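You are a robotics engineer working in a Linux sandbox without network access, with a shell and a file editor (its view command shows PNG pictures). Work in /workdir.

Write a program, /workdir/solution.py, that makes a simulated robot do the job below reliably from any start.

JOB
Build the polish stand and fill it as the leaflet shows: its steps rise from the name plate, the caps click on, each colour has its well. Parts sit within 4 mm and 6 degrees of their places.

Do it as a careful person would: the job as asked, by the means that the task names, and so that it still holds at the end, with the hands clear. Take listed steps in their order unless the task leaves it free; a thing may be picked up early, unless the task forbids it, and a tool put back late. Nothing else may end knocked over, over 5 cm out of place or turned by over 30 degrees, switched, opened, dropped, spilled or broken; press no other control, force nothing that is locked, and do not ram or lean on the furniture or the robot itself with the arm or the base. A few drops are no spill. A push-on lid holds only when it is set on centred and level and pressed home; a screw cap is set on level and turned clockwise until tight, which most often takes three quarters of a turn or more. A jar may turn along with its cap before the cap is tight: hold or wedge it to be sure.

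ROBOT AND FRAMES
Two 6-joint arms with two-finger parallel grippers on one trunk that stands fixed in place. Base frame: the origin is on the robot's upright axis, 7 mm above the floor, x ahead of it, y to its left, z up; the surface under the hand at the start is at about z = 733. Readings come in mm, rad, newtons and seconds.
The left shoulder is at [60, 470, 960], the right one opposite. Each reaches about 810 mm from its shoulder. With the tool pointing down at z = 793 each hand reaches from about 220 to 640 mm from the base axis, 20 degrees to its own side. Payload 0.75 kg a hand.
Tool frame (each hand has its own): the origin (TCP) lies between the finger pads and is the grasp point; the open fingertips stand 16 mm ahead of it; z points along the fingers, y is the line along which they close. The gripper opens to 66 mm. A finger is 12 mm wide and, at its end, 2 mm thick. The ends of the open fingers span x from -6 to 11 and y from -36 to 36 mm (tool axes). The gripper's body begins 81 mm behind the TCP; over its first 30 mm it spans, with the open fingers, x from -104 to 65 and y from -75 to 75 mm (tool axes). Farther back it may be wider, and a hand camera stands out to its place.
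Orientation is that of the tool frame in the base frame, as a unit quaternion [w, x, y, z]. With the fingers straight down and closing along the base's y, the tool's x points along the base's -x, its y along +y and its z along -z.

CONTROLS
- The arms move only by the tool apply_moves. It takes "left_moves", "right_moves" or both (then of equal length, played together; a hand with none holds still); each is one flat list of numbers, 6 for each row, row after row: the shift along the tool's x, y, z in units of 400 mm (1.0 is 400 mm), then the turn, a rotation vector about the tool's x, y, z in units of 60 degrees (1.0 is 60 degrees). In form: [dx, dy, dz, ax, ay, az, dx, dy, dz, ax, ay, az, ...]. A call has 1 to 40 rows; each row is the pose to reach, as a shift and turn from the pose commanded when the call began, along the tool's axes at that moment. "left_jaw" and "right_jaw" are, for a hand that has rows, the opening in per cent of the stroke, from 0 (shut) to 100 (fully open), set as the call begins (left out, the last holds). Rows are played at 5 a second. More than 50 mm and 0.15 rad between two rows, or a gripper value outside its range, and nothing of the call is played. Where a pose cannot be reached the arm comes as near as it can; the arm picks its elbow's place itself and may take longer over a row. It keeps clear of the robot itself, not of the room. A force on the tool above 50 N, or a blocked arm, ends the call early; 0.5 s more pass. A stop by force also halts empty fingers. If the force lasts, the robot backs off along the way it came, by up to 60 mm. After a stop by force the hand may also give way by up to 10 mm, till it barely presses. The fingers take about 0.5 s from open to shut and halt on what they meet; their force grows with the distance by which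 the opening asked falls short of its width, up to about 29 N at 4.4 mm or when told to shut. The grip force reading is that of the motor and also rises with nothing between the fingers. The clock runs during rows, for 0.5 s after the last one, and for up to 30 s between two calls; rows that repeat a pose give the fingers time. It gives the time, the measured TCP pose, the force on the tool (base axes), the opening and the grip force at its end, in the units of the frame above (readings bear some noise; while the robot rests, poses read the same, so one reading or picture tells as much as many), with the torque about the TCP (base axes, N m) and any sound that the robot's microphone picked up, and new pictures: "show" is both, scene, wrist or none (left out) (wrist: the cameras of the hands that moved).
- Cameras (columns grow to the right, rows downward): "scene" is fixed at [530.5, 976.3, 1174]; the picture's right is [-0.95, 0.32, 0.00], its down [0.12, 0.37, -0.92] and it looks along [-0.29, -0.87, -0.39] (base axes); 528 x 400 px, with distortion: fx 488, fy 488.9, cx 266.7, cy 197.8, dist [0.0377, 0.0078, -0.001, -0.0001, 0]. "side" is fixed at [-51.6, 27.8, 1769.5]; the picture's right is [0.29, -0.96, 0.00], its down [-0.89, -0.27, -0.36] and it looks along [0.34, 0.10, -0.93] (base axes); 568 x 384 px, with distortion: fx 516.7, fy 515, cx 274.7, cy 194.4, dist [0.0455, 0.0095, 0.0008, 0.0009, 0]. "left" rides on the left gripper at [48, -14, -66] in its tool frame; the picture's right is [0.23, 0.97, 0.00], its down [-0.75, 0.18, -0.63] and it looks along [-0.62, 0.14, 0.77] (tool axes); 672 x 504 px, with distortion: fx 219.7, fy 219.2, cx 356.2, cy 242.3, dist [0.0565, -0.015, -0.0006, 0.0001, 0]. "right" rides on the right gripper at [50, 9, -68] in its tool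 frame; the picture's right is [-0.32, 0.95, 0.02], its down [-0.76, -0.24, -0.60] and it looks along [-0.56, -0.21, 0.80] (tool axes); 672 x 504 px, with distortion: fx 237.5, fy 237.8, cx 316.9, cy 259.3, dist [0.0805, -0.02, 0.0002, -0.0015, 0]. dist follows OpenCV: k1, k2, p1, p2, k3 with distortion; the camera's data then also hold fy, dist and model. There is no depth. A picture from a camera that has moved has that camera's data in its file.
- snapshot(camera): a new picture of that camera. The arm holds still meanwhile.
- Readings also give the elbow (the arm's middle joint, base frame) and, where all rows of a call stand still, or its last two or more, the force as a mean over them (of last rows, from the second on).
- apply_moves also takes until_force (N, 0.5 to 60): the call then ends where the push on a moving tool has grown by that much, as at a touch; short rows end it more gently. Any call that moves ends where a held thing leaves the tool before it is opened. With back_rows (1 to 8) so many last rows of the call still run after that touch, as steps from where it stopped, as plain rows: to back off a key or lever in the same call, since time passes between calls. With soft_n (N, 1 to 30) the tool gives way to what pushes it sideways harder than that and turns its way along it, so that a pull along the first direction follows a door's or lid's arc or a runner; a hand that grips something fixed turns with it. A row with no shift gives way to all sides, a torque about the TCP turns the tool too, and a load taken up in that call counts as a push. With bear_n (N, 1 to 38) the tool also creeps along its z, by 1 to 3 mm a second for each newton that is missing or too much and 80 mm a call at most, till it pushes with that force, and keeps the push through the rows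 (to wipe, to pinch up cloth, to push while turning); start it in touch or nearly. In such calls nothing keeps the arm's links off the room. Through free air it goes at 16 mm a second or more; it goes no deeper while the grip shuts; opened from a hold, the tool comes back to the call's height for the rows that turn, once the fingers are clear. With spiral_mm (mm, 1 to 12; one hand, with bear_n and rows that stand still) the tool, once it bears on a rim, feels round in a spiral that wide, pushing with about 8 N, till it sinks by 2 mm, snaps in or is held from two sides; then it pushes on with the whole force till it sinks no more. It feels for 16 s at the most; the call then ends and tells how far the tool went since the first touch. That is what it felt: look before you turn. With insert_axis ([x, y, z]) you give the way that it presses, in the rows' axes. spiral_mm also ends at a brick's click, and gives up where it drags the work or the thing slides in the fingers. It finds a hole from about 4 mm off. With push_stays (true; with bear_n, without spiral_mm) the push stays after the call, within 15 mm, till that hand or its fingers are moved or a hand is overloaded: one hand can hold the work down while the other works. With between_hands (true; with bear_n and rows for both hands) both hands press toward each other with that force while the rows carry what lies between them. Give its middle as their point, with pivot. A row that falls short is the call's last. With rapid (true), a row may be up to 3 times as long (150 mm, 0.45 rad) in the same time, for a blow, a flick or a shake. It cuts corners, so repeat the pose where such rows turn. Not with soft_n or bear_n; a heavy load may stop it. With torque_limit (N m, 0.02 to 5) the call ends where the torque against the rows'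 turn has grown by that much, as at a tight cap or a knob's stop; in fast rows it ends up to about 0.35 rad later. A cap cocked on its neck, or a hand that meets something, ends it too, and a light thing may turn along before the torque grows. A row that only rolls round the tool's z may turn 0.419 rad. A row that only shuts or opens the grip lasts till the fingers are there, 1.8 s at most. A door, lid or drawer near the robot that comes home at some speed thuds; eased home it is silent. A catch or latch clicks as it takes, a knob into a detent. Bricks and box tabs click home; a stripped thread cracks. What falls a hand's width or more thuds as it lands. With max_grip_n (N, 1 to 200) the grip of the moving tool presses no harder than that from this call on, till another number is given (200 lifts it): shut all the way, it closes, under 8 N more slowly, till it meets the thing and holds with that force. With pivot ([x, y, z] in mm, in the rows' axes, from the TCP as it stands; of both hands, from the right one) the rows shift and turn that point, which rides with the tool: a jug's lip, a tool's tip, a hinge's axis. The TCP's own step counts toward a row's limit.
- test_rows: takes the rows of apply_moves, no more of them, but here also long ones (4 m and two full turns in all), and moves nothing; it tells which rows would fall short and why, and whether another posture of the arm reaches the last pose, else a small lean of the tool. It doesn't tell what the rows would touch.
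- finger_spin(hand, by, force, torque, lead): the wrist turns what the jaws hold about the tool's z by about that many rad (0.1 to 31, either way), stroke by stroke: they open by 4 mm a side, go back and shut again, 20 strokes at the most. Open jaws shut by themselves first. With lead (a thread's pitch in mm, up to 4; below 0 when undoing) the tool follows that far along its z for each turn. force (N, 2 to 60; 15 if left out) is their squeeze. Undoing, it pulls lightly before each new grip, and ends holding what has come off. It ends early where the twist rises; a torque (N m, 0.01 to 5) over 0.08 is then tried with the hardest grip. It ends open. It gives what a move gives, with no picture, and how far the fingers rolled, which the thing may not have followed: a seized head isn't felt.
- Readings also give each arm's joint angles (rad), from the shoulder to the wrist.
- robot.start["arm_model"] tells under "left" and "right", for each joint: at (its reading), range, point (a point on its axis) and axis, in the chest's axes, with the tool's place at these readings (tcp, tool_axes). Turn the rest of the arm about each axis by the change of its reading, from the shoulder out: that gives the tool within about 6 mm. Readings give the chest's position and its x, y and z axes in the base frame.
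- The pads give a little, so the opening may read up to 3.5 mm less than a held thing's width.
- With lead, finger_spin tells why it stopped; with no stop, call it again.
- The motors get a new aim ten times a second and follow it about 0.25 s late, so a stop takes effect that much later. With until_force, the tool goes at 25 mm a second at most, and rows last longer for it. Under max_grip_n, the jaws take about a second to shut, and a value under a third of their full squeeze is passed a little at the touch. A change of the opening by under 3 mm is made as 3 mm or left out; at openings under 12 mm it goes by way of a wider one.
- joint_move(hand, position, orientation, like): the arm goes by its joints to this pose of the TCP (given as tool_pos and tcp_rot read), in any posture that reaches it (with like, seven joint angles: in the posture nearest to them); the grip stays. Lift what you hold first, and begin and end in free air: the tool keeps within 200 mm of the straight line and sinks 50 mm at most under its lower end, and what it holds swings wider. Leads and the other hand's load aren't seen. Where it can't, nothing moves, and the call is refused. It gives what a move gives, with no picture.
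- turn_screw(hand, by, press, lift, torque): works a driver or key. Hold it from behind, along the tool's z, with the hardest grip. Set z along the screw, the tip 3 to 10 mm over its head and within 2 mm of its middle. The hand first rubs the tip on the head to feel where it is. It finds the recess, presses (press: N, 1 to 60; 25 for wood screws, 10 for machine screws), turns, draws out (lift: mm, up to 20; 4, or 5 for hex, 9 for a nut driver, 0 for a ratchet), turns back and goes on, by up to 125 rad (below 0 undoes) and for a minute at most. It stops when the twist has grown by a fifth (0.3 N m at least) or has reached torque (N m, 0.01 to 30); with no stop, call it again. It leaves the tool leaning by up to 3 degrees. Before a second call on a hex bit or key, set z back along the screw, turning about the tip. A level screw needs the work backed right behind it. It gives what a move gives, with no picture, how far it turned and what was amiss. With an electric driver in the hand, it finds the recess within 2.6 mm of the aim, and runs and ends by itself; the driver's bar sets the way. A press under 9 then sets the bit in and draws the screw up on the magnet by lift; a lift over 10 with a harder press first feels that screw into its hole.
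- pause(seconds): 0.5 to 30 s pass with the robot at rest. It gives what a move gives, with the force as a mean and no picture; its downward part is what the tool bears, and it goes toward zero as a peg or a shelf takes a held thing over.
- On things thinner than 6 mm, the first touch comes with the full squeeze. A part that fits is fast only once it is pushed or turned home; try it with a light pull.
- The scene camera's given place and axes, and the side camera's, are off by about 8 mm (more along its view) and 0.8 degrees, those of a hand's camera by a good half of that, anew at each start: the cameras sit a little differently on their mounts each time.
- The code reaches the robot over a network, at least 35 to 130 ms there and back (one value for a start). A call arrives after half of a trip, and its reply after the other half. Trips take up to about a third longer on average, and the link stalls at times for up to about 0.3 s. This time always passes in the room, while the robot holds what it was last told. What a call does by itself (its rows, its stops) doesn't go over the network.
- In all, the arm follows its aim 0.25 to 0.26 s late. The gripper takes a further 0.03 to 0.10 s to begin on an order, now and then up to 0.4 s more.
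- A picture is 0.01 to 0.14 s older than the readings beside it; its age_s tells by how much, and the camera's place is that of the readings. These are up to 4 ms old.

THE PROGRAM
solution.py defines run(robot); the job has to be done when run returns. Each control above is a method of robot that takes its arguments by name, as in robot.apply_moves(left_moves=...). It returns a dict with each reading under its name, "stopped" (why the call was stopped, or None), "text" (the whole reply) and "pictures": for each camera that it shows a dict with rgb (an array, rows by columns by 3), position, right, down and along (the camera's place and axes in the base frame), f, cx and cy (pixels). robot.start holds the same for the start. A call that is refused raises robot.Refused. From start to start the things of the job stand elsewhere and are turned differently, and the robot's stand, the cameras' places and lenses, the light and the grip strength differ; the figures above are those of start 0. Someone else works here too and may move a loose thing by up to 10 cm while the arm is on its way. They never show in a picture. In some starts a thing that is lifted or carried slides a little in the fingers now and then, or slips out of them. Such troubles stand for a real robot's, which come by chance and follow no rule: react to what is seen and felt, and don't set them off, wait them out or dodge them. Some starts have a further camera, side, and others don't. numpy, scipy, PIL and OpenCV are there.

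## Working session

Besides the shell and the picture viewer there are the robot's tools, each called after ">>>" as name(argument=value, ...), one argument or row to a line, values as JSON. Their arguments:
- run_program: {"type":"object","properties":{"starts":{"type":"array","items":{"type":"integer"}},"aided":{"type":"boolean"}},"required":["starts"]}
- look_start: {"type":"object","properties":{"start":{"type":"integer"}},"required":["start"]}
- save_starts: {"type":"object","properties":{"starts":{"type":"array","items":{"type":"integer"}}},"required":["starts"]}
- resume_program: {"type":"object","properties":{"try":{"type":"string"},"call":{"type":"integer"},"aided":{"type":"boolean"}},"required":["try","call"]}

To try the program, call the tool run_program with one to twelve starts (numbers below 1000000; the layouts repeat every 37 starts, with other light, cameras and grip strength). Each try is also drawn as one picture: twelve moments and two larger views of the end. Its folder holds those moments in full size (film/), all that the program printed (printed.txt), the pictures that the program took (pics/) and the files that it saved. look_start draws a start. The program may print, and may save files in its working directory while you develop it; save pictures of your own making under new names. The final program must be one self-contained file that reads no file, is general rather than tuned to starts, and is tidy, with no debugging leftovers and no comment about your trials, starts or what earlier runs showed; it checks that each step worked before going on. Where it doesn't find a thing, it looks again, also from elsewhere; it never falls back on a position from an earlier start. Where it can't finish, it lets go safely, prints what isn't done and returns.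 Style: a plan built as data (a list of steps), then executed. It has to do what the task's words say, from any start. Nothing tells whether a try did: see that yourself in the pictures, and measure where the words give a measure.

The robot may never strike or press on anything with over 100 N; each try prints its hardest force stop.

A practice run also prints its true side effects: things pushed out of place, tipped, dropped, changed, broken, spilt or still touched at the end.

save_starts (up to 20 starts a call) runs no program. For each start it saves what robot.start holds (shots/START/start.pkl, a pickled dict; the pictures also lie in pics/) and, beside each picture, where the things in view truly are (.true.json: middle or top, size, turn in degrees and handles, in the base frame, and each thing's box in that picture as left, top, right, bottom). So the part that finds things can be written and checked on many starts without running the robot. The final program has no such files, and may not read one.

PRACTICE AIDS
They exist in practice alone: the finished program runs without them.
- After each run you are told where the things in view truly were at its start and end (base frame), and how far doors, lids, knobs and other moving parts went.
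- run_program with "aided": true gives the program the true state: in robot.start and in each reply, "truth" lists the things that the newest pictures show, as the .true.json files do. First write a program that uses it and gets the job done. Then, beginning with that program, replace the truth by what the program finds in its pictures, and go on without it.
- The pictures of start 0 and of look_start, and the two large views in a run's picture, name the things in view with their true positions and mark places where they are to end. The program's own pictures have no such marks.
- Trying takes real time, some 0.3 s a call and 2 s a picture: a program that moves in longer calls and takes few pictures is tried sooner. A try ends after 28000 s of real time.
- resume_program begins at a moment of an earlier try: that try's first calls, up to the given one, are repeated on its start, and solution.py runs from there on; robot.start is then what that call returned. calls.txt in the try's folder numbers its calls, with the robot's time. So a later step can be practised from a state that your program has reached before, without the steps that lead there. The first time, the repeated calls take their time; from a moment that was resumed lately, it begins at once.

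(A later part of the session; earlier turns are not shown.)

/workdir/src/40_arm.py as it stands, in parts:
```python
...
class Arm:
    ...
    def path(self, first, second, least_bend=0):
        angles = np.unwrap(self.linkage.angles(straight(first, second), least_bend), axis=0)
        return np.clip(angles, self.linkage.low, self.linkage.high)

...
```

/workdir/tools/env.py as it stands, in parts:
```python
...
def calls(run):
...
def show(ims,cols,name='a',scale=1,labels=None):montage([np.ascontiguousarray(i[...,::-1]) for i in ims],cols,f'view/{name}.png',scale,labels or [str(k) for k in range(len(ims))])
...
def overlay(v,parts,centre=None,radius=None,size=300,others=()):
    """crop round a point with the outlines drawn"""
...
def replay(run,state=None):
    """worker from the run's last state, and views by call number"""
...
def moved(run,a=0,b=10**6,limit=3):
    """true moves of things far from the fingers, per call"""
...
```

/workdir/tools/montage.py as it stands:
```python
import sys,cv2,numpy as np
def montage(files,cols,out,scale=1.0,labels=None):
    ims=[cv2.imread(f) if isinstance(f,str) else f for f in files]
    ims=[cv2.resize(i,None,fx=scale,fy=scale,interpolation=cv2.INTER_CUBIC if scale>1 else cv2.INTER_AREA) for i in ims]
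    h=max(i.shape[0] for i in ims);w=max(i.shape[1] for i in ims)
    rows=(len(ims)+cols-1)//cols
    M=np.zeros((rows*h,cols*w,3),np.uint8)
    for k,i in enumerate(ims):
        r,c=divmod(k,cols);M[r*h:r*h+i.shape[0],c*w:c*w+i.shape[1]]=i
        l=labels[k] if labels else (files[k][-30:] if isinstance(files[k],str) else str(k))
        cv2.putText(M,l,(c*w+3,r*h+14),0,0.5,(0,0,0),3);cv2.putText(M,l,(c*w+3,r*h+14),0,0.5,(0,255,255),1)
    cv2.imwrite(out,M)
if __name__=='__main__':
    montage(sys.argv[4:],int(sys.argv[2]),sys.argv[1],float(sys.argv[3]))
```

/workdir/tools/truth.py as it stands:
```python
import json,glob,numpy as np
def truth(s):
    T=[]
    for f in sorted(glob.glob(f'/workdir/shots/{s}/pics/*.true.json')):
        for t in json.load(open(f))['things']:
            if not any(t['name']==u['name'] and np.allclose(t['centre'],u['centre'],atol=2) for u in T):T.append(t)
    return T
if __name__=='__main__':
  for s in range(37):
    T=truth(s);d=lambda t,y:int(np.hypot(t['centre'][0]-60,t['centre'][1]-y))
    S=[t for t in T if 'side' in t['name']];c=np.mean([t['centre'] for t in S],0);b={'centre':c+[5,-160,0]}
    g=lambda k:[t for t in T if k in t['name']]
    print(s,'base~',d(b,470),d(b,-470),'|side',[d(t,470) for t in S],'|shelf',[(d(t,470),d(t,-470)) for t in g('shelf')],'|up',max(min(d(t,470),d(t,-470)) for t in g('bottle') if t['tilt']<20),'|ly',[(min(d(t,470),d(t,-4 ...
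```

```bash
cd /workdir && ./py - <<'E'
from env import *
w,V,C=replay('023_start33')
ims=[];lab=[]
for i in sorted(V):
    if 273<i<313:
        ims.append(overlay(V[i],[],centre=(362,410,762),radius=80,size=300));lab.append(str(i))
w,V,C=replay('023_start26')
for i in sorted(V):
    if 302<i<331:
        ims.append(overlay(V[i],[],centre=(650,-135,772),radius=60,size=300));lab.append('26:'+str(i))
show(ims,6,labels=lab,scale=.85)
moved('023_start33',270,315)
for i in range(274,310):
    f,kw,r=calls('023_start33')[i] if i==274 else C0[i]
    if i==274:C0=calls('023_start33')
    print(i,kw.get('left_jaw'),r['left_opening'],r['left_gripper_force'],r['time_s'],r.get('heard'),r['stopped'],[(t['name'],t['centre']) for t in r.get('truth',[]) if 'cap' in t['name']])
E
```

```text
269 270 stepped side [467. -80. 819.] -> [461.  80. 819.] tilt 1
270 270 stepped side [461.  80. 819.] -> [467. -80. 819.] tilt 0
269 270 bamboo shelf [510.   2. 861.] -> [417.  -2. 801.] tilt 0
269 270 gel polish bottle [ 520. -312.  795.] -> [ 409. -192.  795.] tilt 0
270 270 gel polish bottle [ 409. -192.  795.] -> [ 566. -301.  795.] tilt 0
270 270 gel polish bottle [ 566. -301.  795.] -> [ 394. -136.  795.] tilt 0
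270 270 bamboo shelf [417.  -2. 801.] -> [463.   0. 831.] tilt 0
270 270 gel polish bottle [ 394. -136.  795.] -> [ 412. -247.  795.] tilt 0
270 270 gel polish bottle [ 412. -247.  795.] -> [ 427. -308.  795.] tilt 0
270 270 gel polish bottle [ 427. -308.  795.] -> [ 476. -302.  795.] tilt 0
270 270 bamboo shelf [463.   0. 831.] -> [510.   2. 861.] tilt 0
270 270 gel polish bottle [ 476. -302.  795.] -> [ 549. -149.  795.] tilt 0
270 270 gel polish bottle [ 549. -149.  795.] -> [ 468. -190.  795.] tilt 0
270 270 gel polish bottle [ 468. -190.  795.] -> [ 520. -312.  795.] tilt 0
269 270 peg cap [359. 381. 756.] -> [415.  79. 814.] tilt 1
270 270 peg cap [415.  79. 814.] -> [359. 381. 756.] tilt 0
270 271 stepped side [467. -80. 819.] -> [461.  81. 819.] tilt 1
271 271 stepped side [461.  81. 819.] -> [467. -80. 819.] tilt 0
270 271 bamboo shelf [510.   2. 861.] -> [417.  -2. 801.] tilt 0
270 271 gel polish bottle [ 520. -312.  795.] -> [ 409. -192.  795.] tilt 0
271 271 gel polish bottle [ 409. -192.  795.] -> [ 566. -301.  795.] tilt 0
271 271 gel polish bottle [ 566. -301.  795.] -> [ 394. -136.  795.] tilt 0
271 271 bamboo shelf [417.  -2. 801.] -> [463.   0. 831.] tilt 0
271 271 gel polish bottle [ 394. -136.  795.] -> [ 412. -247.  795.] tilt 0
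271 271 gel polish bottle [ 412. -247.  795.] -> [ 427. -308.  795.] tilt 0
271 271 gel polish bottle [ 427. -308.  795.] -> [ 476. -302.  795.] tilt 0
271 271 bamboo shelf [463.   0. 831.] -> [509.   2. 861.] tilt 0
271 271 gel polish bottle [ 476. -302.  795.] -> [ 549. -149.  795.] tilt 0
271 271 gel polish bottle [ 549. -149.  795.] -> [ 468. -190.  795.] tilt 0
271 271 gel polish bottle [ 468. -190.  795.] -> [ 520. -312.  795.] tilt 0
270 271 peg cap [359. 381. 756.] -> [415.  79. 814.] tilt 1
271 271 peg cap [415.  79. 814.] -> [359. 381. 756.] tilt 0
271 272 stepped side [467. -80. 819.] -> [461.  80. 819.] tilt 1
272 272 stepped side [461.  80. 819.] -> [467. -80. 819.] tilt 0
271 272 bamboo shelf [509.   2. 861.] -> [417.  -2. 801.] tilt 0
271 272 gel polish bottle [ 520. -312.  795.] -> [ 409. -192.  795.] tilt 0
272 272 gel polish bottle [ 409. -192.  795.] -> [ 566. -301.  795.] tilt 0
272 272 gel polish bottle [ 566. -301.  795.] -> [ 394. -136.  795.] tilt 0
272 272 bamboo shelf [417.  -2. 801.] -> [463.   0. 831.] tilt 0
272 272 gel polish bottle [ 394. -136.  795.] -> [ 412. -247.  795.] tilt 0
272 272 gel polish bottle [ 412. -247.  795.] -> [ 427. -308.  795.] tilt 0
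272 272 gel polish bottle [ 427. -308.  795.] -> [ 476. -302.  795.] tilt 0
272 272 bamboo shelf [463.   0. 831.] -> [510.   2. 861.] tilt 0
272 272 gel polish bottle [ 476. -302.  795.] -> [ 549. -149.  795.] tilt 0
272 272 gel polish bottle [ 549. -149.  795.] -> [ 468. -190.  795.] tilt 0
272 272 gel polish bottle [ 468. -190.  795.] -> [ 520. -312.  795.] tilt 0
271 272 peg cap [359. 381. 756.] -> [415.  79. 815.] tilt 1
272 272 peg cap [415.  79. 815.] -> [359. 381. 756.] tilt 0
272 273 stepped side [467. -80. 819.] -> [461.  80. 819.] tilt 0
273 273 stepped side [461.  80. 819.] -> [467. -80. 819.] tilt 0
272 273 bamboo shelf [510.   2. 861.] -> [417.  -2. 801.] tilt 0
272 273 gel polish bottle [ 520. -312.  795.] -> [ 409. -192.  795.] tilt 0
273 273 gel polish bottle [ 409. -192.  795.] -> [ 566. -301.  795.] tilt 0
273 273 gel polish bottle [ 566. -301.  795.] -> [ 394. -136.  795.] tilt 0
273 273 bamboo shelf [417.  -2. 801.] -> [463.   0. 831.] tilt 0
273 273 gel polish bottle [ 394. -136.  795.] -> [ 412. -247.  795.] tilt 0
273 273 gel polish bottle [ 412. -247.  795.] -> [ 427. -308.  795.] tilt 0
273 273 gel polish bottle [ 427. -308.  795.] -> [ 476. -302.  795.] tilt 0
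273 273 bamboo shelf [463.   0. 831.] -> [510.   1. 861.] tilt 0
273 273 gel polish bottle [ 476. -302.  795.] -> [ 549. -149.  795.] tilt 0
273 273 gel polish bottle [ 549. -149.  795.] -> [ 468. -190.  795.] tilt 0
273 273 gel polish bottle [ 468. -190.  795.] -> [ 520. -312.  795.] tilt 0
272 273 peg cap [359. 381. 756.] -> [415.  78. 815.] tilt 0
273 273 peg cap [415.  78. 815.] -> [359. 381. 756.] tilt 0
273 274 stepped side [467. -80. 819.] -> [461.  80. 819.] tilt 0
274 274 stepped side [461.  80. 819.] -> [467. -80. 819.] tilt 0
273 274 bamboo shelf [510.   1. 861.] -> [417.  -2. 801.] tilt 0
273 274 gel polish bottle [ 520. -312.  795.] -> [ 409. -192.  795.] tilt 0
274 274 gel polish bottle [ 409. -192.  795.] -> [ 566. -301.  795.] tilt 0
274 274 gel polish bottle [ 566. -301.  795.] -> [ 394. -136.  795.] tilt 0
274 274 bamboo shelf [417.  -2. 801.] -> [463.   0. 831.] tilt 0
274 274 gel polish bottle [ 394. -136.  795.] -> [ 412. -247.  795.] tilt 0
274 274 gel polish bottle [ 412. -247.  795.] -> [ 427. -308.  795.] tilt 0
274 274 gel polish bottle [ 427. -308.  795.] -> [ 476. -302.  795.] tilt 0
274 274 bamboo shelf [463.   0. 831.] -> [510.   1. 861.] tilt 0
274 274 gel polish bottle [ 476. -302.  795.] -> [ 549. -149.  795.] tilt 0
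274 274 gel polish bottle [ 549. -149.  795.] -> [ 468. -190.  795.] tilt 0
274 274 gel polish bottle [ 468. -190.  795.] -> [ 520. -312.  795.] tilt 0
273 274 peg cap [359. 381. 756.] -> [415.  78. 815.] tilt 0
274 274 peg cap [415.  78. 815.] -> [359. 381. 756.] tilt 0
274 275 stepped side [467. -80. 819.] -> [461.  80. 819.] tilt 0
275 275 stepped side [461.  80. 819.] -> [467. -80. 819.] tilt 0
274 275 bamboo shelf [510.   1. 861.] -> [417.  -2. 801.] tilt 0
274 275 gel polish bottle [ 520. -312.  795.] -> [ 409. -192.  795.] tilt 0
275 275 gel polish bottle [ 409. -192.  795.] -> [ 566. -301.  795.] tilt 0
275 275 gel polish bottle [ 566. -301.  795.] -> [ 394. -136.  795.] tilt 0
275 275 bamboo shelf [417.  -2. 801.] -> [463.   0. 831.] tilt 0
275 275 gel polish bottle [ 394. -136.  795.] -> [ 412. -247.  795.] tilt 0
275 275 gel polish bottle [ 412. -247.  795.] -> [ 427. -308.  795.] tilt 0
275 275 gel polish bottle [ 427. -308.  795.] -> [ 476. -302.  795.] tilt 0
275 275 bamboo shelf [463.   0. 831.] -> [510.   1. 861.] tilt 0
275 275 gel polish bottle [ 476. -302.  795.] -> [ 549. -149.  795.] tilt 0
275 275 gel polish bottle [ 549. -149.  795.] -> [ 468. -190.  795.] tilt 0
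275 275 gel polish bottle [ 468. -190.  795.] -> [ 520. -312.  795.] tilt 0
274 275 peg cap [359. 381. 756.] -> [415.  78. 815.] tilt 0
275 275 peg cap [415.  78. 815.] -> [359. 381. 756.] tilt 0
275 276 stepped side [467. -80. 819.] -> [461.  80. 819.] tilt 0
276 276 stepped side [461.  80. 819.] -> [467. -80. 819.] tilt 0
275 276 bamboo shelf [510.   1. 861.] -> [417.  -2. 801.] tilt 0
275 276 gel polish bottle [ 520. -312.  795.] -> [ 409. -192.  795.] tilt 0
276 276 gel polish bottle [ 409. -192.  795.] -> [ 566. -301.  795.] tilt 0
276 276 gel polish bottle [ 566. -301.  795.] -> [ 394. -136.  795.] tilt 0
276 276 bamboo shelf [417.  -2. 801.] -> [463.   0. 831.] tilt 0
276 276 gel polish bottle [ 394. -136.  795.] -> [ 412. -247.  795.] tilt 0
276 276 gel polish bottle [ 412. -247.  795.] -> [ 427. -308.  795.] tilt 0
276 276 gel polish bottle [ 427. -308.  795.] -> [ 476. -302.  795.] tilt 0
276 276 bamboo shelf [463.   0. 831.] -> [510.   1. 861.] tilt 0
276 276 gel polish bottle [ 476. -302.  795.] -> [ 549. -149.  795.] tilt 0
276 276 gel polish bottle [ 549. -149.  795.] -> [ 468. -190.  795.] tilt 0
276 276 gel polish bottle [ 468. -190.  795.] -> [ 520. -312.  795.] tilt 0
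275 276 peg cap [359. 381. 756.] -> [415.  78. 815.] tilt 0
276 276 peg cap [415.  78. 815.] -> [359. 381. 756.] tilt 0
276 277 stepped side [467. -80. 819.] -> [461.  80. 819.] tilt 0
277 277 stepped side [461.  80. 819.] -> [467. -80. 819.] tilt 0
276 277 bamboo shelf [510.   1. 861.] -> [417.  -2. 801.] tilt 0
276 277 gel polish bottle [ 520. -312.  795.] -> [ 409. -192.  795.] tilt 0
277 277 gel polish bottle [ 409. -192.  795.] -> [ 566. -301.  795.] tilt 0
277 277 gel polish bottle [ 566. -301.  795.] -> [ 394. -136.  795.] tilt 0
277 277 bamboo shelf [417.  -2. 801.] -> [463.   0. 831.] tilt 0
277 277 gel polish bottle [ 394. -136.  795.] -> [ 412. -247.  795.] tilt 0
277 277 gel polish bottle [ 412. -247.  795.] -> [ 427. -308.  795.] tilt 0
277 277 gel polish bottle [ 427. -308.  795.] -> [ 476. -302.  795.] tilt 0
277 277 bamboo shelf [463.   0. 831.] -> [510.   1. 861.] tilt 0
277 277 gel polish bottle [ 476. -302.  795.] -> [ 549. -149.  795.] tilt 0
277 277 gel polish bottle [ 549. -149.  795.] -> [ 468. -190.  795.] tilt 0
277 277 gel polish bottle [ 468. -190.  795.] -> [ 520. -312.  795.] tilt 0
276 277 peg cap [359. 381. 756.] -> [415.  78. 815.] tilt 0
277 277 peg cap [415.  78. 815.] -> [359. 381. 756.] tilt 0
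277 278 stepped side [467. -80. 819.] -> [461.  80. 819.] tilt 0
278 278 stepped side [461.  80. 819.] -> [467. -80. 819.] tilt 0
277 278 bamboo shelf [510.   1. 861.] -> [417.  -2. 801.] tilt 0
277 278 gel polish bottle [ 520. -312.  795.] -> [ 409. -192.  795.] tilt 0
278 278 gel polish bottle [ 409. -192.  795.] -> [ 566. -301.  795.] tilt 0
278 278 gel polish bottle [ 566. -301.  795.] -> [ 394. -136.  795.] tilt 0
278 278 bamboo shelf [417.  -2. 801.] -> [463.   0. 831.] tilt 0
278 278 gel polish bottle [ 394. -136.  795.] -> [ 412. -247.  795.] tilt 0
278 278 gel polish bottle [ 412. -247.  795.] -> [ 427. -308.  795.] tilt 0
278 278 gel polish bottle [ 427. -308.  795.] -> [ 476. -302.  795.] tilt 0
278 278 bamboo shelf [463.   0. 831.] -> [510.   1. 861.] tilt 0
278 278 gel polish bottle [ 476. -302.  795.] -> [ 549. -149.  795.] tilt 0
278 278 gel polish bottle [ 549. -149.  795.] -> [ 468. -190.  795.] tilt 0
278 278 gel polish bottle [ 468. -190.  795.] -> [ 520. -312.  795.] tilt 0
277 278 peg cap [359. 381. 756.] -> [415.  78. 815.] tilt 0
278 278 peg cap [415.  78. 815.] -> [364. 440. 756.] tilt 0
278 279 stepped side [467. -80. 819.] -> [461.  80. 819.] tilt 0
279 279 stepped side [461.  80. 819.] -> [467. -80. 819.] tilt 0
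278 279 bamboo shelf [510.   1. 861.] -> [417.  -2. 801.] tilt 0
278 279 gel polish bottle [ 520. -312.  795.] -> [ 409. -192.  795.] tilt 0
279 279 gel polish bottle [ 409. -192.  795.] -> [ 566. -301.  795.] tilt 0
279 279 gel polish bottle [ 566. -301.  795.] -> [ 394. -136.  795.] tilt 0
279 279 bamboo shelf [417.  -2. 801.] -> [463.   0. 831.] tilt 0
279 279 gel polish bottle [ 394. -136.  795.] -> [ 412. -247.  795.] tilt 0
279 279 gel polish bottle [ 412. -247.  795.] -> [ 427. -308.  795.] tilt 0
279 279 gel polish bottle [ 427. -308.  795.] -> [ 476. -302.  795.] tilt 0
279 279 bamboo shelf [463.   0. 831.] -> [510.   1. 861.] tilt 0
279 279 gel polish bottle [ 476. -302.  795.] -> [ 549. -149.  795.] tilt 0
279 279 gel polish bottle [ 549. -149.  795.] -> [ 468. -190.  795.] tilt 0
279 279 gel polish bottle [ 468. -190.  795.] -> [ 520. -312.  795.] tilt 0
278 279 peg cap [364. 440. 756.] -> [415.  78. 815.] tilt 0
279 279 peg cap [415.  78. 815.] -> [364. 440. 756.] tilt 0
279 280 stepped side [467. -80. 819.] -> [461.  80. 819.] tilt 0
280 280 stepped side [461.  80. 819.] -> [467. -80. 819.] tilt 0
279 280 bamboo shelf [510.   1. 861.] -> [417.  -2. 801.] tilt 0
279 280 gel polish bottle [ 520. -312.  795.] -> [ 409. -192.  795.] tilt 0
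280 280 gel polish bottle [ 409. -192.  795.] -> [ 566. -301.  795.] tilt 0
280 280 gel polish bottle [ 566. -301.  795.] -> [ 394. -136.  795.] tilt 0
280 280 bamboo shelf [417.  -2. 801.] -> [463.   0. 831.] tilt 0
280 280 gel polish bottle [ 394. -136.  795.] -> [ 412. -247.  795.] tilt 0
280 280 gel polish bottle [ 412. -247.  795.] -> [ 427. -308.  795.] tilt 0
280 280 gel polish bottle [ 427. -308.  795.] -> [ 476. -302.  795.] tilt 0
280 280 bamboo shelf [463.   0. 831.] -> [510.   1. 861.] tilt 0
280 280 gel polish bottle [ 476. -302.  795.] -> [ 549. -149.  795.] tilt 0
280 280 gel polish bottle [ 549. -149.  795.] -> [ 468. -190.  795.] tilt 0
280 280 gel polish bottle [ 468. -190.  795.] -> [ 520. -312.  795.] tilt 0
279 280 peg cap [364. 440. 756.] -> [415.  78. 815.] tilt 0
280 280 peg cap [415.  78. 815.] -> [364. 440. 756.] tilt 0
280 281 stepped side [467. -80. 819.] -> [461.  80. 819.] tilt 0
281 281 stepped side [461.  80. 819.] -> [467. -80. 819.] tilt 0
280 281 bamboo shelf [510.   1. 861.] -> [417.  -2. 801.] tilt 0
280 281 gel polish bottle [ 520. -312.  795.] -> [ 409. -192.  795.] tilt 0
281 281 gel polish bottle [ 409. -192.  795.] -> [ 566. -301.  795.] tilt 0
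281 281 gel polish bottle [ 566. -301.  795.] -> [ 394. -136.  795.] tilt 0
281 281 bamboo shelf [417.  -2. 801.] -> [463.   0. 831.] tilt 0
281 281 gel polish bottle [ 394. -136.  795.] -> [ 412. -247.  795.] tilt 0
281 281 gel polish bottle [ 412. -247.  795.] -> [ 427. -308.  795.] tilt 0
281 281 gel polish bottle [ 427. -308.  795.] -> [ 476. -302.  795.] tilt 0
281 281 bamboo shelf [463.   0. 831.] -> [510.   1. 861.] tilt 0
281 281 gel polish bottle [ 476. -302.  795.] -> [ 549. -149.  795.] tilt 0
281 281 gel polish bottle [ 549. -149.  795.] -> [ 468. -190.  795.] tilt 0
281 281 gel polish bottle [ 468. -190.  795.] -> [ 520. -312.  795.] tilt 0
280 281 peg cap [364. 440. 756.] -> [415.  78. 815.] tilt 0
281 281 peg cap [415.  78. 815.] -> [364. 440. 756.] tilt 0
281 282 stepped side [467. -80. 819.] -> [461.  80. 819.] tilt 0
282 282 stepped side [461.  80. 819.] -> [467. -80. 819.] tilt 0
281 282 bamboo shelf [510.   1. 861.] -> [417.  -2. 801.] tilt 0
281 282 gel polish bottle [ 520. -312.  795.] -> [ 409. -192.  795.] tilt 0
282 282 gel polish bottle [ 409. -192.  795.] -> [ 566. -301.  795.] tilt 0
282 282 gel polish bottle [ 566. -301.  795.] -> [ 394. -136.  795.] tilt 0
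282 282 bamboo shelf [417.  -2. 801.] -> [463.   0. 831.] tilt 0
282 282 gel polish bottle [ 394. -136.  795.] -> [ 412. -247.  795.] tilt 0
282 282 gel polish bottle [ 412. -247.  795.] -> [ 427. -308.  795.] tilt 0
282 282 gel polish bottle [ 427. -308.  795.] -> [ 476. -302.  795.] tilt 0
282 282 bamboo shelf [463.   0. 831.] -> [510.   1. 861.] tilt 0
282 282 gel polish bottle [ 476. -302.  795.] -> [ 549. -149.  795.] tilt 0
282 282 gel polish bottle [ 549. -149.  795.] -> [ 468. -190.  795.] tilt 0
282 282 gel polish bottle [ 468. -190.  795.] -> [ 520. -312.  795.] tilt 0
281 282 peg cap [364. 440. 756.] -> [415.  78. 815.] tilt 0
282 282 peg cap [415.  78. 815.] -> [364. 440. 756.] tilt 0
282 283 stepped side [467. -80. 819.] -> [461.  80. 819.] tilt 0
283 283 stepped side [461.  80. 819.] -> [467. -80. 819.] tilt 0
282 283 bamboo shelf [510.   1. 861.] -> [417.  -2. 801.] tilt 0
282 283 gel polish bottle [ 520. -312.  795.] -> [ 409. -192.  795.] tilt 0
283 283 gel polish bottle [ 409. -192.  795.] -> [ 566. -301.  795.] tilt 0
< truncated lines 214-580 >
... [ 520. -312.  795.] -> [ 409. -192.  795.] tilt 0
306 306 gel polish bottle [ 409. -192.  795.] -> [ 566. -301.  795.] tilt 0
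306 306 gel polish bottle [ 566. -301.  795.] -> [ 394. -136.  795.] tilt 0
306 306 bamboo shelf [417.  -2. 801.] -> [463.   0. 831.] tilt 0
306 306 gel polish bottle [ 394. -136.  795.] -> [ 412. -247.  795.] tilt 0
306 306 gel polish bottle [ 412. -247.  795.] -> [ 427. -308.  795.] tilt 0
306 306 gel polish bottle [ 427. -308.  795.] -> [ 476. -302.  795.] tilt 0
306 306 bamboo shelf [463.   0. 831.] -> [510.   1. 861.] tilt 0
306 306 gel polish bottle [ 476. -302.  795.] -> [ 549. -149.  795.] tilt 0
306 306 gel polish bottle [ 549. -149.  795.] -> [ 468. -190.  795.] tilt 0
306 306 gel polish bottle [ 468. -190.  795.] -> [ 520. -312.  795.] tilt 0
305 306 peg cap [361. 469. 756.] -> [415.  78. 815.] tilt 0
306 306 peg cap [415.  78. 815.] -> [361. 469. 756.] tilt 0
306 307 stepped side [467. -80. 819.] -> [461.  80. 819.] tilt 0
307 307 stepped side [461.  80. 819.] -> [467. -80. 819.] tilt 0
306 307 bamboo shelf [510.   1. 861.] -> [417.  -2. 801.] tilt 0
306 307 gel polish bottle [ 520. -312.  795.] -> [ 409. -192.  795.] tilt 0
307 307 gel polish bottle [ 409. -192.  795.] -> [ 566. -301.  795.] tilt 0
307 307 gel polish bottle [ 566. -301.  795.] -> [ 394. -136.  795.] tilt 0
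307 307 bamboo shelf [417.  -2. 801.] -> [463.   0. 831.] tilt 0
307 307 gel polish bottle [ 394. -136.  795.] -> [ 412. -247.  795.] tilt 0
307 307 gel polish bottle [ 412. -247.  795.] -> [ 427. -308.  795.] tilt 0
307 307 gel polish bottle [ 427. -308.  795.] -> [ 476. -302.  795.] tilt 0
307 307 bamboo shelf [463.   0. 831.] -> [510.   1. 861.] tilt 0
307 307 gel polish bottle [ 476. -302.  795.] -> [ 549. -149.  795.] tilt 0
307 307 gel polish bottle [ 549. -149.  795.] -> [ 468. -190.  795.] tilt 0
307 307 gel polish bottle [ 468. -190.  795.] -> [ 520. -312.  795.] tilt 0
306 307 peg cap [361. 469. 756.] -> [415.  78. 815.] tilt 0
307 307 peg cap [415.  78. 815.] -> [361. 469. 756.] tilt 0
307 308 stepped side [467. -80. 819.] -> [461.  80. 819.] tilt 0
308 308 stepped side [461.  80. 819.] -> [467. -80. 819.] tilt 0
307 308 bamboo shelf [510.   1. 861.] -> [417.  -2. 801.] tilt 0
307 308 gel polish bottle [ 520. -312.  795.] -> [ 409. -192.  795.] tilt 0
308 308 gel polish bottle [ 409. -192.  795.] -> [ 566. -301.  795.] tilt 0
308 308 gel polish bottle [ 566. -301.  795.] -> [ 394. -136.  795.] tilt 0
308 308 bamboo shelf [417.  -2. 801.] -> [463.   0. 831.] tilt 0
308 308 gel polish bottle [ 394. -136.  795.] -> [ 412. -247.  795.] tilt 0
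308 308 gel polish bottle [ 412. -247.  795.] -> [ 427. -308.  795.] tilt 0
308 308 gel polish bottle [ 427. -308.  795.] -> [ 476. -302.  795.] tilt 0
308 308 bamboo shelf [463.   0. 831.] -> [510.   1. 861.] tilt 0
308 308 gel polish bottle [ 476. -302.  795.] -> [ 549. -149.  795.] tilt 0
308 308 gel polish bottle [ 549. -149.  795.] -> [ 468. -190.  795.] tilt 0
308 308 gel polish bottle [ 468. -190.  795.] -> [ 520. -312.  795.] tilt 0
307 308 peg cap [361. 469. 756.] -> [415.  78. 815.] tilt 0
308 308 peg cap [415.  78. 815.] -> [361. 469. 756.] tilt 0
308 309 stepped side [467. -80. 819.] -> [461.  80. 819.] tilt 0
309 309 stepped side [461.  80. 819.] -> [467. -80. 819.] tilt 0
308 309 bamboo shelf [510.   1. 861.] -> [417.  -2. 801.] tilt 0
308 309 gel polish bottle [ 520. -312.  795.] -> [ 409. -192.  795.] tilt 0
309 309 gel polish bottle [ 409. -192.  795.] -> [ 566. -301.  795.] tilt 0
309 309 gel polish bottle [ 566. -301.  795.] -> [ 394. -136.  795.] tilt 0
309 309 bamboo shelf [417.  -2. 801.] -> [463.   0. 831.] tilt 0
309 309 gel polish bottle [ 394. -136.  795.] -> [ 412. -247.  795.] tilt 0
309 309 gel polish bottle [ 412. -247.  795.] -> [ 427. -308.  795.] tilt 0
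309 309 gel polish bottle [ 427. -308.  795.] -> [ 476. -302.  795.] tilt 0
309 309 bamboo shelf [463.   0. 831.] -> [510.   1. 861.] tilt 0
309 309 gel polish bottle [ 476. -302.  795.] -> [ 549. -149.  795.] tilt 0
309 309 gel polish bottle [ 549. -149.  795.] -> [ 468. -190.  795.] tilt 0
309 309 gel polish bottle [ 468. -190.  795.] -> [ 520. -312.  795.] tilt 0
308 309 peg cap [361. 469. 756.] -> [415.  78. 815.] tilt 0
309 309 peg cap [415.  78. 815.] -> [361. 469. 756.] tilt 0
309 310 stepped side [467. -80. 819.] -> [461.  80. 819.] tilt 0
310 310 stepped side [461.  80. 819.] -> [467. -80. 819.] tilt 0
309 310 bamboo shelf [510.   1. 861.] -> [417.  -2. 801.] tilt 0
309 310 gel polish bottle [ 520. -312.  795.] -> [ 409. -192.  795.] tilt 0
310 310 gel polish bottle [ 409. -192.  795.] -> [ 566. -301.  795.] tilt 0
310 310 gel polish bottle [ 566. -301.  795.] -> [ 394. -136.  795.] tilt 0
310 310 bamboo shelf [417.  -2. 801.] -> [463.   0. 831.] tilt 0
310 310 gel polish bottle [ 394. -136.  795.] -> [ 412. -247.  795.] tilt 0
310 310 gel polish bottle [ 412. -247.  795.] -> [ 427. -308.  795.] tilt 0
310 310 gel polish bottle [ 427. -308.  795.] -> [ 476. -302.  795.] tilt 0
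310 310 bamboo shelf [463.   0. 831.] -> [510.   1. 861.] tilt 0
310 310 gel polish bottle [ 476. -302.  795.] -> [ 549. -149.  795.] tilt 0
310 310 gel polish bottle [ 549. -149.  795.] -> [ 468. -190.  795.] tilt 0
310 310 gel polish bottle [ 468. -190.  795.] -> [ 520. -312.  795.] tilt 0
309 310 peg cap [361. 469. 756.] -> [415.  78. 815.] tilt 0
310 310 peg cap [415.  78. 815.] -> [361. 469. 756.] tilt 0
310 311 stepped side [467. -80. 819.] -> [461.  80. 819.] tilt 0
311 311 stepped side [461.  80. 819.] -> [467. -80. 819.] tilt 0
310 311 bamboo shelf [510.   1. 861.] -> [417.  -2. 801.] tilt 0
310 311 gel polish bottle [ 520. -312.  795.] -> [ 409. -192.  795.] tilt 0
311 311 gel polish bottle [ 409. -192.  795.] -> [ 566. -301.  795.] tilt 0
311 311 gel polish bottle [ 566. -301.  795.] -> [ 394. -136.  795.] tilt 0
311 311 bamboo shelf [417.  -2. 801.] -> [463.   0. 831.] tilt 0
311 311 gel polish bottle [ 394. -136.  795.] -> [ 412. -247.  795.] tilt 0
311 311 gel polish bottle [ 412. -247.  795.] -> [ 427. -308.  795.] tilt 0
311 311 gel polish bottle [ 427. -308.  795.] -> [ 476. -302.  795.] tilt 0
311 311 bamboo shelf [463.   0. 831.] -> [510.   1. 861.] tilt 0
311 311 gel polish bottle [ 476. -302.  795.] -> [ 549. -149.  795.] tilt 0
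311 311 gel polish bottle [ 549. -149.  795.] -> [ 468. -190.  795.] tilt 0
311 311 gel polish bottle [ 468. -190.  795.] -> [ 520. -312.  795.] tilt 0
310 311 peg cap [361. 469. 756.] -> [415.  78. 815.] tilt 0
311 311 peg cap [415.  78. 815.] -> [361. 469. 756.] tilt 0
311 312 stepped side [467. -80. 819.] -> [461.  80. 819.] tilt 0
312 312 stepped side [461.  80. 819.] -> [467. -80. 819.] tilt 0
311 312 bamboo shelf [510.   1. 861.] -> [417.  -2. 801.] tilt 0
311 312 gel polish bottle [ 520. -312.  795.] -> [ 409. -192.  795.] tilt 0
312 312 gel polish bottle [ 409. -192.  795.] -> [ 566. -301.  795.] tilt 0
312 312 gel polish bottle [ 566. -301.  795.] -> [ 394. -136.  795.] tilt 0
312 312 bamboo shelf [417.  -2. 801.] -> [463.   0. 831.] tilt 0
312 312 gel polish bottle [ 394. -136.  795.] -> [ 412. -247.  795.] tilt 0
312 312 gel polish bottle [ 412. -247.  795.] -> [ 427. -308.  795.] tilt 0
312 312 gel polish bottle [ 427. -308.  795.] -> [ 476. -302.  795.] tilt 0
312 312 bamboo shelf [463.   0. 831.] -> [510.   1. 861.] tilt 0
312 312 gel polish bottle [ 476. -302.  795.] -> [ 549. -149.  795.] tilt 0
312 312 gel polish bottle [ 549. -149.  795.] -> [ 468. -190.  795.] tilt 0
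312 312 gel polish bottle [ 468. -190.  795.] -> [ 520. -312.  795.] tilt 0
311 312 peg cap [361. 469. 756.] -> [415.  78. 815.] tilt 0
312 312 peg cap [415.  78. 815.] -> [361. 469. 756.] tilt 0
312 313 stepped side [467. -80. 819.] -> [461.  80. 819.] tilt 0
313 313 stepped side [461.  80. 819.] -> [467. -80. 819.] tilt 0
312 313 bamboo shelf [510.   1. 861.] -> [417.  -2. 801.] tilt 0
312 313 gel polish bottle [ 520. -312.  795.] -> [ 409. -192.  795.] tilt 0
313 313 gel polish bottle [ 409. -192.  795.] -> [ 566. -301.  795.] tilt 0
313 313 gel polish bottle [ 566. -301.  795.] -> [ 394. -136.  795.] tilt 0
313 313 bamboo shelf [417.  -2. 801.] -> [463.   0. 831.] tilt 0
313 313 gel polish bottle [ 394. -136.  795.] -> [ 412. -247.  795.] tilt 0
313 313 gel polish bottle [ 412. -247.  795.] -> [ 427. -308.  795.] tilt 0
313 313 gel polish bottle [ 427. -308.  795.] -> [ 476. -302.  795.] tilt 0
313 313 bamboo shelf [463.   0. 831.] -> [510.   1. 861.] tilt 0
313 313 gel polish bottle [ 476. -302.  795.] -> [ 549. -149.  795.] tilt 0
313 313 gel polish bottle [ 549. -149.  795.] -> [ 468. -190.  795.] tilt 0
313 313 gel polish bottle [ 468. -190.  795.] -> [ 520. -312.  795.] tilt 0
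312 313 peg cap [361. 469. 756.] -> [415.  78. 815.] tilt 0
313 313 peg cap [415.  78. 815.] -> [361. 469. 756.] tilt 0
313 314 stepped side [467. -80. 819.] -> [461.  80. 819.] tilt 0
314 314 stepped side [461.  80. 819.] -> [467. -80. 819.] tilt 0
313 314 bamboo shelf [510.   1. 861.] -> [417.  -2. 801.] tilt 0
313 314 gel polish bottle [ 520. -312.  795.] -> [ 409. -192.  795.] tilt 0
314 314 gel polish bottle [ 409. -192.  795.] -> [ 566. -301.  795.] tilt 0
314 314 gel polish bottle [ 566. -301.  795.] -> [ 394. -136.  795.] tilt 0
314 314 bamboo shelf [417.  -2. 801.] -> [463.   0. 831.] tilt 0
314 314 gel polish bottle [ 394. -136.  795.] -> [ 412. -247.  795.] tilt 0
314 314 gel polish bottle [ 412. -247.  795.] -> [ 427. -308.  795.] tilt 0
314 314 gel polish bottle [ 427. -308.  795.] -> [ 476. -302.  795.] tilt 0
314 314 bamboo shelf [463.   0. 831.] -> [510.   1. 861.] tilt 0
314 314 gel polish bottle [ 476. -302.  795.] -> [ 549. -149.  795.] tilt 0
314 314 gel polish bottle [ 549. -149.  795.] -> [ 468. -190.  795.] tilt 0
314 314 gel polish bottle [ 468. -190.  795.] -> [ 520. -312.  795.] tilt 0
313 314 peg cap [361. 469. 756.] -> [415.  78. 815.] tilt 0
314 314 peg cap [415.  78. 815.] -> [361. 469. 756.] tilt 0
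314 315 stepped side [467. -80. 819.] -> [461.  80. 819.] tilt 0
315 315 stepped side [461.  80. 819.] -> [467. -80. 819.] tilt 0
314 315 bamboo shelf [510.   1. 861.] -> [417.  -2. 801.] tilt 0
314 315 gel polish bottle [ 520. -312.  795.] -> [ 409. -192.  795.] tilt 0
315 315 gel polish bottle [ 409. -192.  795.] -> [ 566. -301.  795.] tilt 0
315 315 gel polish bottle [ 566. -301.  795.] -> [ 394. -136.  795.] tilt 0
315 315 bamboo shelf [417.  -2. 801.] -> [463.   0. 831.] tilt 0
315 315 gel polish bottle [ 394. -136.  795.] -> [ 412. -247.  795.] tilt 0
315 315 gel polish bottle [ 412. -247.  795.] -> [ 427. -308.  795.] tilt 0
315 315 gel polish bottle [ 427. -308.  795.] -> [ 476. -302.  795.] tilt 0
315 315 bamboo shelf [463.   0. 831.] -> [510.   1. 861.] tilt 0
315 315 gel polish bottle [ 476. -302.  795.] -> [ 549. -149.  795.] tilt 0
315 315 gel polish bottle [ 549. -149.  795.] -> [ 468. -190.  795.] tilt 0
315 315 gel polish bottle [ 468. -190.  795.] -> [ 520. -312.  795.] tilt 0
314 315 peg cap [361. 469. 756.] -> [415.  78. 815.] tilt 0
315 315 peg cap [415.  78. 815.] -> [362. 470. 787.] tilt 0
274 42.15439329601104 28.0 0.0 671.3 None None [('peg cap', [415.0, 78.0, 815.0]), ('peg cap', [359.0, 381.0, 756.0])]
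275 None 28.0 0.1 673.0 None None [('peg cap', [415.0, 78.0, 815.0]), ('peg cap', [359.0, 381.0, 756.0])]
276 None 28.0 0.1 674.2 None None [('peg cap', [415.0, 78.0, 815.0]), ('peg cap', [359.0, 381.0, 756.0])]
277 None 28.0 0.1 675.8 None None [('peg cap', [415.0, 78.0, 815.0]), ('peg cap', [359.0, 381.0, 756.0])]
278 0.0 0.0 19.0 677.2 None None [('peg cap', [415.0, 78.0, 815.0]), ('peg cap', [364.0, 440.0, 756.0])]
279 42.15439329601104 28.0 0.1 678.4 None None [('peg cap', [415.0, 78.0, 815.0]), ('peg cap', [364.0, 440.0, 756.0])]
280 None 28.0 0.1 680.4 None None [('peg cap', [415.0, 78.0, 815.0]), ('peg cap', [364.0, 440.0, 756.0])]
281 100.0 65.9 0.0 683.6 None None [('peg cap', [415.0, 78.0, 815.0]), ('peg cap', [364.0, 440.0, 756.0])]
282 100.0 65.9 0.0 690.7 None None [('peg cap', [415.0, 78.0, 815.0]), ('peg cap', [364.0, 440.0, 756.0])]
283 100.0 65.9 0.0 697.2 None None [('peg cap', [415.0, 78.0, 815.0]), ('peg cap', [364.0, 440.0, 756.0])]
284 100.0 65.9 0.1 699.8 None None [('peg cap', [415.0, 78.0, 815.0]), ('peg cap', [364.0, 440.0, 756.0])]
285 100.0 65.9 0.1 701.7 None None [('peg cap', [415.0, 78.0, 815.0]), ('peg cap', [364.0, 440.0, 756.0])]
286 42.15439329601104 28.0 0.0 709.4 None None [('peg cap', [415.0, 78.0, 815.0]), ('peg cap', [364.0, 440.0, 756.0])]
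287 None 28.0 0.0 711.0 None None [('peg cap', [415.0, 78.0, 815.0]), ('peg cap', [364.0, 440.0, 756.0])]
288 None 28.0 0.1 712.5 None None [('peg cap', [415.0, 78.0, 815.0]), ('peg cap', [364.0, 440.0, 756.0])]
289 None 28.0 0.1 713.9 None None [('peg cap', [415.0, 78.0, 815.0]), ('peg cap', [364.0, 440.0, 756.0])]
290 0.0 0.0 19.1 715.3 None None [('peg cap', [415.0, 78.0, 815.0]), ('peg cap', [379.0, 382.0, 756.0])]
291 42.15439329601104 28.0 0.0 716.9 None None [('peg cap', [415.0, 78.0, 815.0]), ('peg cap', [379.0, 382.0, 756.0])]
292 None 28.0 0.0 718.9 None None [('peg cap', [415.0, 78.0, 815.0]), ('peg cap', [379.0, 382.0, 756.0])]
293 100.0 65.9 0.1 724.7 None None [('peg cap', [415.0, 78.0, 815.0]), ('peg cap', [379.0, 382.0, 756.0])]
294 100.0 65.9 0.0 730.3 None None [('peg cap', [415.0, 78.0, 815.0]), ('peg cap', [379.0, 382.0, 756.0])]
295 100.0 65.9 0.1 735.2 None None [('peg cap', [415.0, 78.0, 815.0]), ('peg cap', [379.0, 382.0, 756.0])]
296 100.0 65.9 0.0 738.0 None None [('peg cap', [415.0, 78.0, 815.0]), ('peg cap', [379.0, 382.0, 756.0])]
297 100.0 65.9 0.0 739.8 None None [('peg cap', [415.0, 78.0, 815.0]), ('peg cap', [379.0, 382.0, 756.0])]
298 42.15439329601104 28.0 0.0 742.4 None None [('peg cap', [415.0, 78.0, 815.0]), ('peg cap', [379.0, 382.0, 756.0])]
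299 None 28.0 0.0 744.0 None None [('peg cap', [415.0, 78.0, 815.0]), ('peg cap', [379.0, 382.0, 756.0])]
300 None 28.0 0.0 745.5 None None [('peg cap', [415.0, 78.0, 815.0]), ('peg cap', [379.0, 382.0, 756.0])]
301 None 28.0 0.0 747.1 None None [('peg cap', [415.0, 78.0, 815.0]), ('peg cap', [379.0, 382.0, 756.0])]
302 0.0 0.0 18.9 748.5 None None [('peg cap', [415.0, 78.0, 815.0]), ('peg cap', [361.0, 469.0, 756.0])]
303 42.15439329601104 28.0 0.1 749.7 None None [('peg cap', [415.0, 78.0, 815.0]), ('peg cap', [361.0, 469.0, 756.0])]
304 None 28.0 0.1 751.7 None None [('peg cap', [415.0, 78.0, 815.0]), ('peg cap', [361.0, 469.0, 756.0])]
305 100.0 65.9 0.1 754.9 None None [('peg cap', [415.0, 78.0, 815.0]), ('peg cap', [361.0, 469.0, 756.0])]
306 100.0 65.9 0.0 760.6 None None [('peg cap', [415.0, 78.0, 815.0]), ('peg cap', [361.0, 469.0, 756.0])]
307 100.0 65.9 0.0 765.4 None None [('peg cap', [415.0, 78.0, 815.0]), ('peg cap', [361.0, 469.0, 756.0])]
308 100.0 65.9 0.1 768.0 None None [('peg cap', [415.0, 78.0, 815.0]), ('peg cap', [361.0, 469.0, 756.0])]
309 100.0 65.9 0.1 769.9 None None [('peg cap', [415.0, 78.0, 815.0]), ('peg cap', [361.0, 469.0, 756.0])]
```

View /workdir/view/a.png

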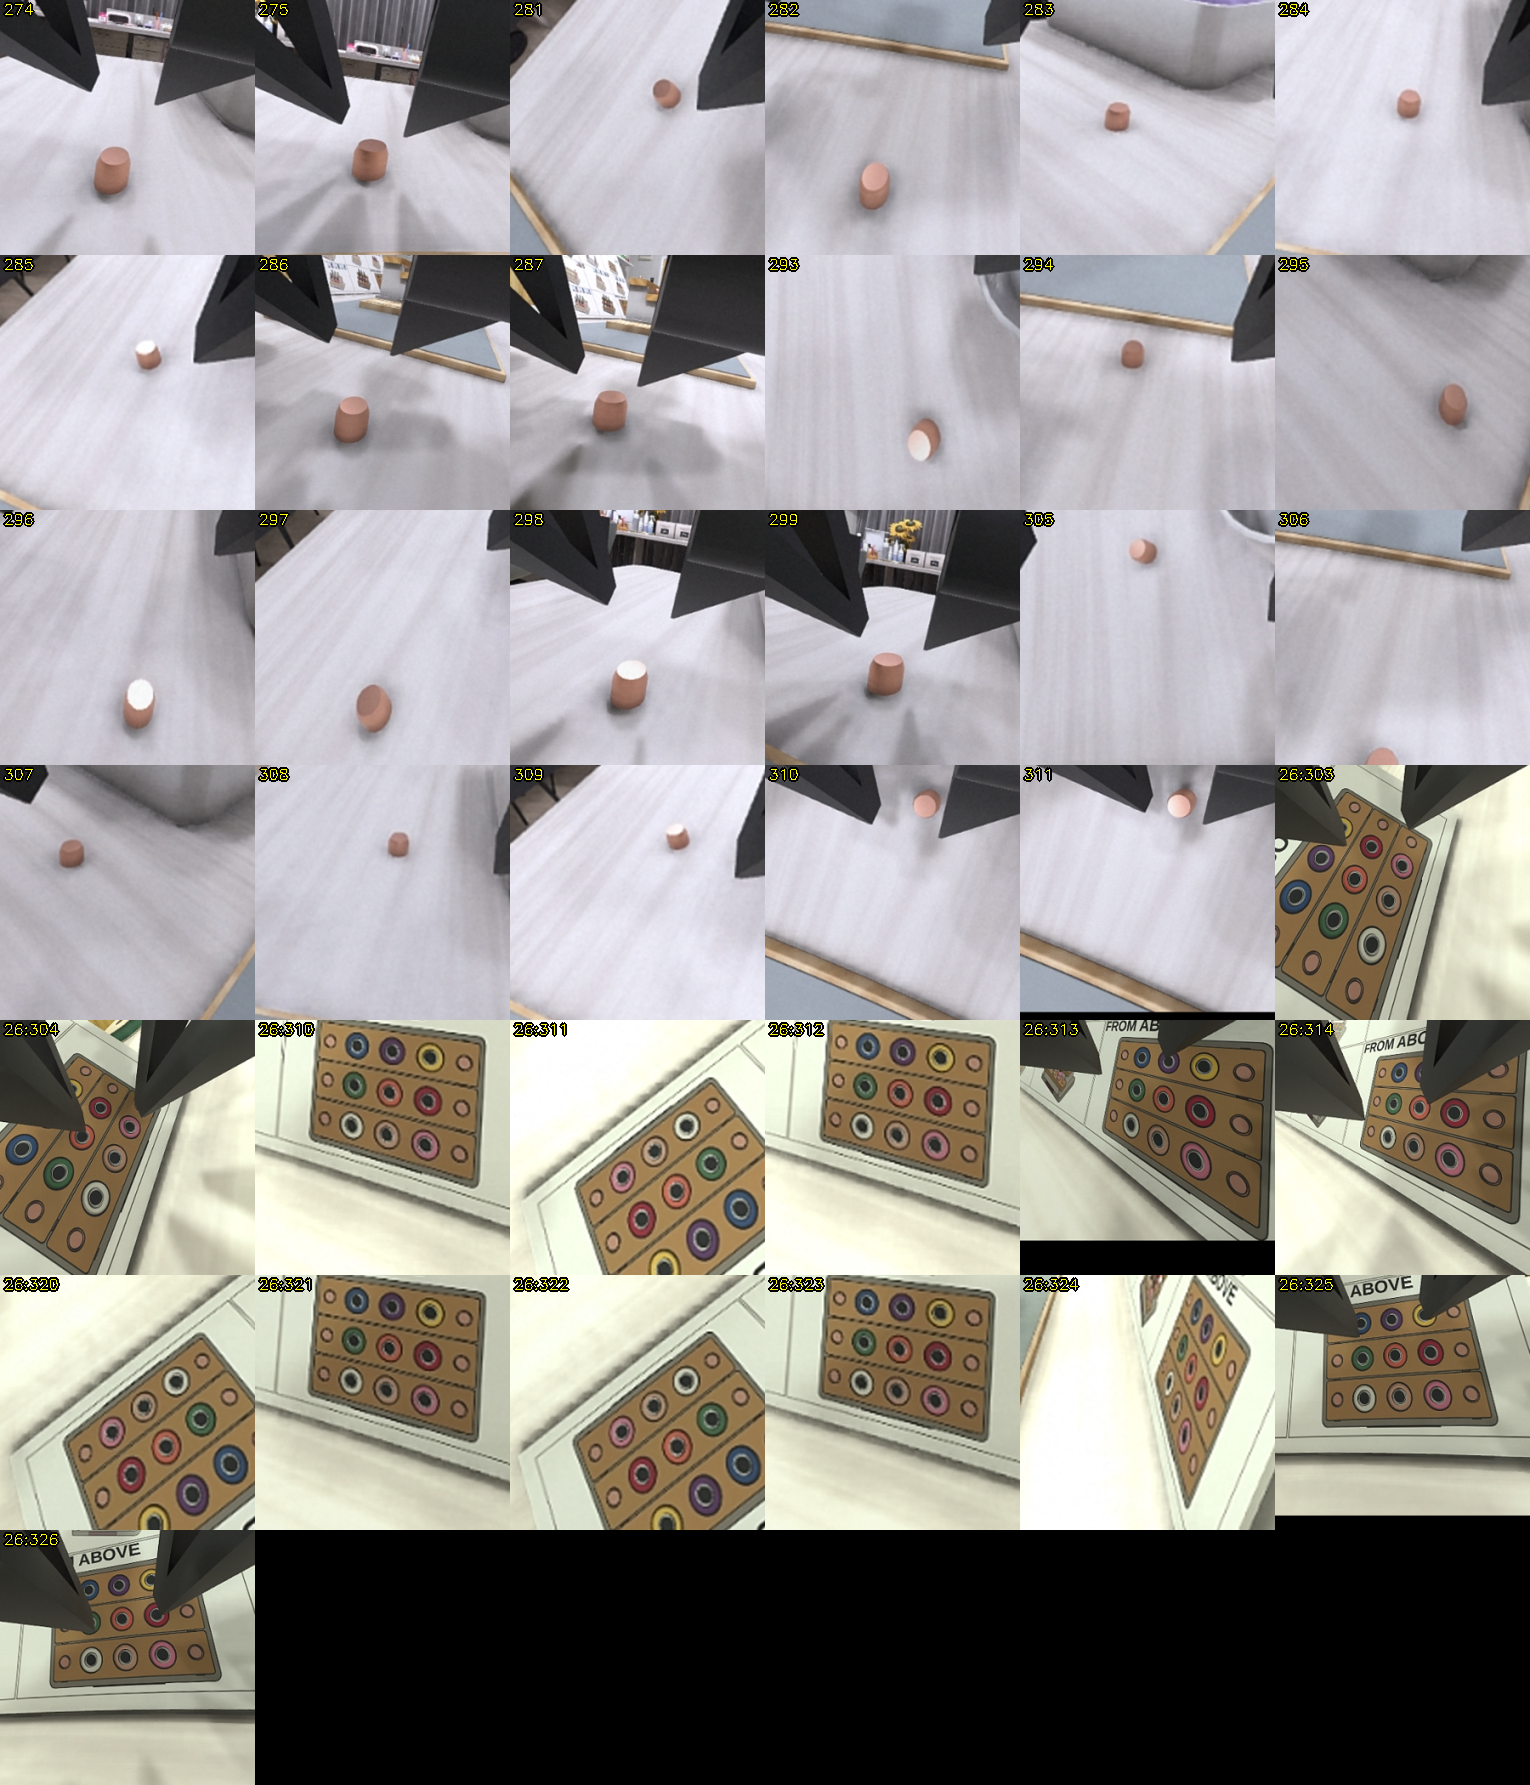

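```bash
cd /workdir && sed -i '/^def moved/,$d' tools/env.py && cat > tools/capgrips.py <<'E'
from env import *
import re
rows=[]
for d in sorted(sum((glob.glob(f'runs/{p}_start*') for p in sys.argv[1:]),[])):
    if not os.path.exists(d+'/out.txt'):continue
    L=open(d+'/out.txt').read().splitlines();C=None
    for k,l in enumerate(L):
        m=re.match(r'(\d+) HOP cap .*?tilt +([\d.]+)',l)
        if not m:continue
        C=C or calls(d);n=int(m[1])
        for i in range(n+1,min(n+12,len(C))):
            f,kw,r=C[i];h='left' if 'left_moves' in kw else 'right'
            if kw.get(h+'_jaw')==0:break
        else:continue
        nxt=[x for x in L[k+1:k+6] if 'closed' in x]
        if not nxt:continue
        R=Rotation.from_quat(np.roll(r[h+'_tcp_rot'],-1)).as_matrix()
        lean=np.degrees(np.arctan2(R[2,0],-R[2,2]))
        rows.append((int(round(float(m[2])/90)),int(round(lean/15)*15),r[h+'_opening'],d[5:],i))
from collections import defaultdict
T=defaultdict(list)
for r in rows:T[r[:2]].append(r)
for k in sorted(T):print(k,len(T[k]),'open %.1f'%np.median([r[2] for r in T[k]]),[(r[3],r[4],r[2]) for r in T[k] if r[2]<12.5])
E
./py tools/capgrips.py 019 020 021 023; sed -n '/^def find_parts/,/^def with_plate/p' src/34_find.py | head -90; grep -n "FINGERTIPS\b" src/2*.py src/40_arm.py | head; grep -n -A14 "^def hand_points" src/*.py | cut -d- -f3-; grep -n -A3 "^CAP" src/27_parts.py
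```

```text
(0, -45) 16 open 14.2 [('023_start33', 278, 0.0), ('023_start33', 290, 0.0), ('023_start33', 302, 0.0)]
(0, -30) 24 open 14.4 []
(0, -15) 39 open 14.2 []
(0, 0) 85 open 14.3 []
(0, 15) 78 open 14.3 [('020_start5', 237, 0.0)]
(0, 30) 22 open 14.6 []
(0, 45) 7 open 14.6 []
(1, -30) 5 open 14.5 [('023_start26', 307, 0.0)]
(1, 30) 4 open 14.4 []
(1, 45) 1 open 14.4 []
(2, -45) 6 open 13.9 [('023_start26', 317, 0.0), ('023_start26', 329, 0.0)]
(2, 30) 3 open 14.3 []
(2, 45) 1 open 14.1 []
def find_parts(kind, count, views, mat, known):
    """Up to so many parts of a kind that are not known yet."""
    known, found = list(known), []
    for part in FINDERS[kind](views, mat, known) if count > 0 else ():
        if well_seen(part) and apart(part.middle, known):
            known.append(part)
            found.append(part)
            if len(found) == count:
                break
    return found
src/25_shapes.py:37:FINGERTIPS = np.array([4.0, 0, 16])
src/40_arm.py:160:        torque = -force * self.linkage.rates(angles, carry(pose, FINGERTIPS))[2] / 1000
src/25_shapes.py:44:def hand_points(opening, mount):
    camera = carry(mount, box_points((-9, 9), (-9, 9), (-22, -2), 10))
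    return np.concatenate(fingers(opening) + [PALM, camera])
77:CAP = Kind("cap", [turned("plain", (0, 0), 7.6, (0, 0), (9, 0.5), (12.4, 1.6))], 24)
78-BOTTLE = Kind("bottle", [turned("plain", (0, 0), 13.8, (0, 1.8), (3, 0), (28, 0), (33, 1.8), (36, 5.5)),
79-                         turned("dark", (0, 0), 8.1, (36, 0), (66, 0.7), (67, 1.5))], 24)
80-
```

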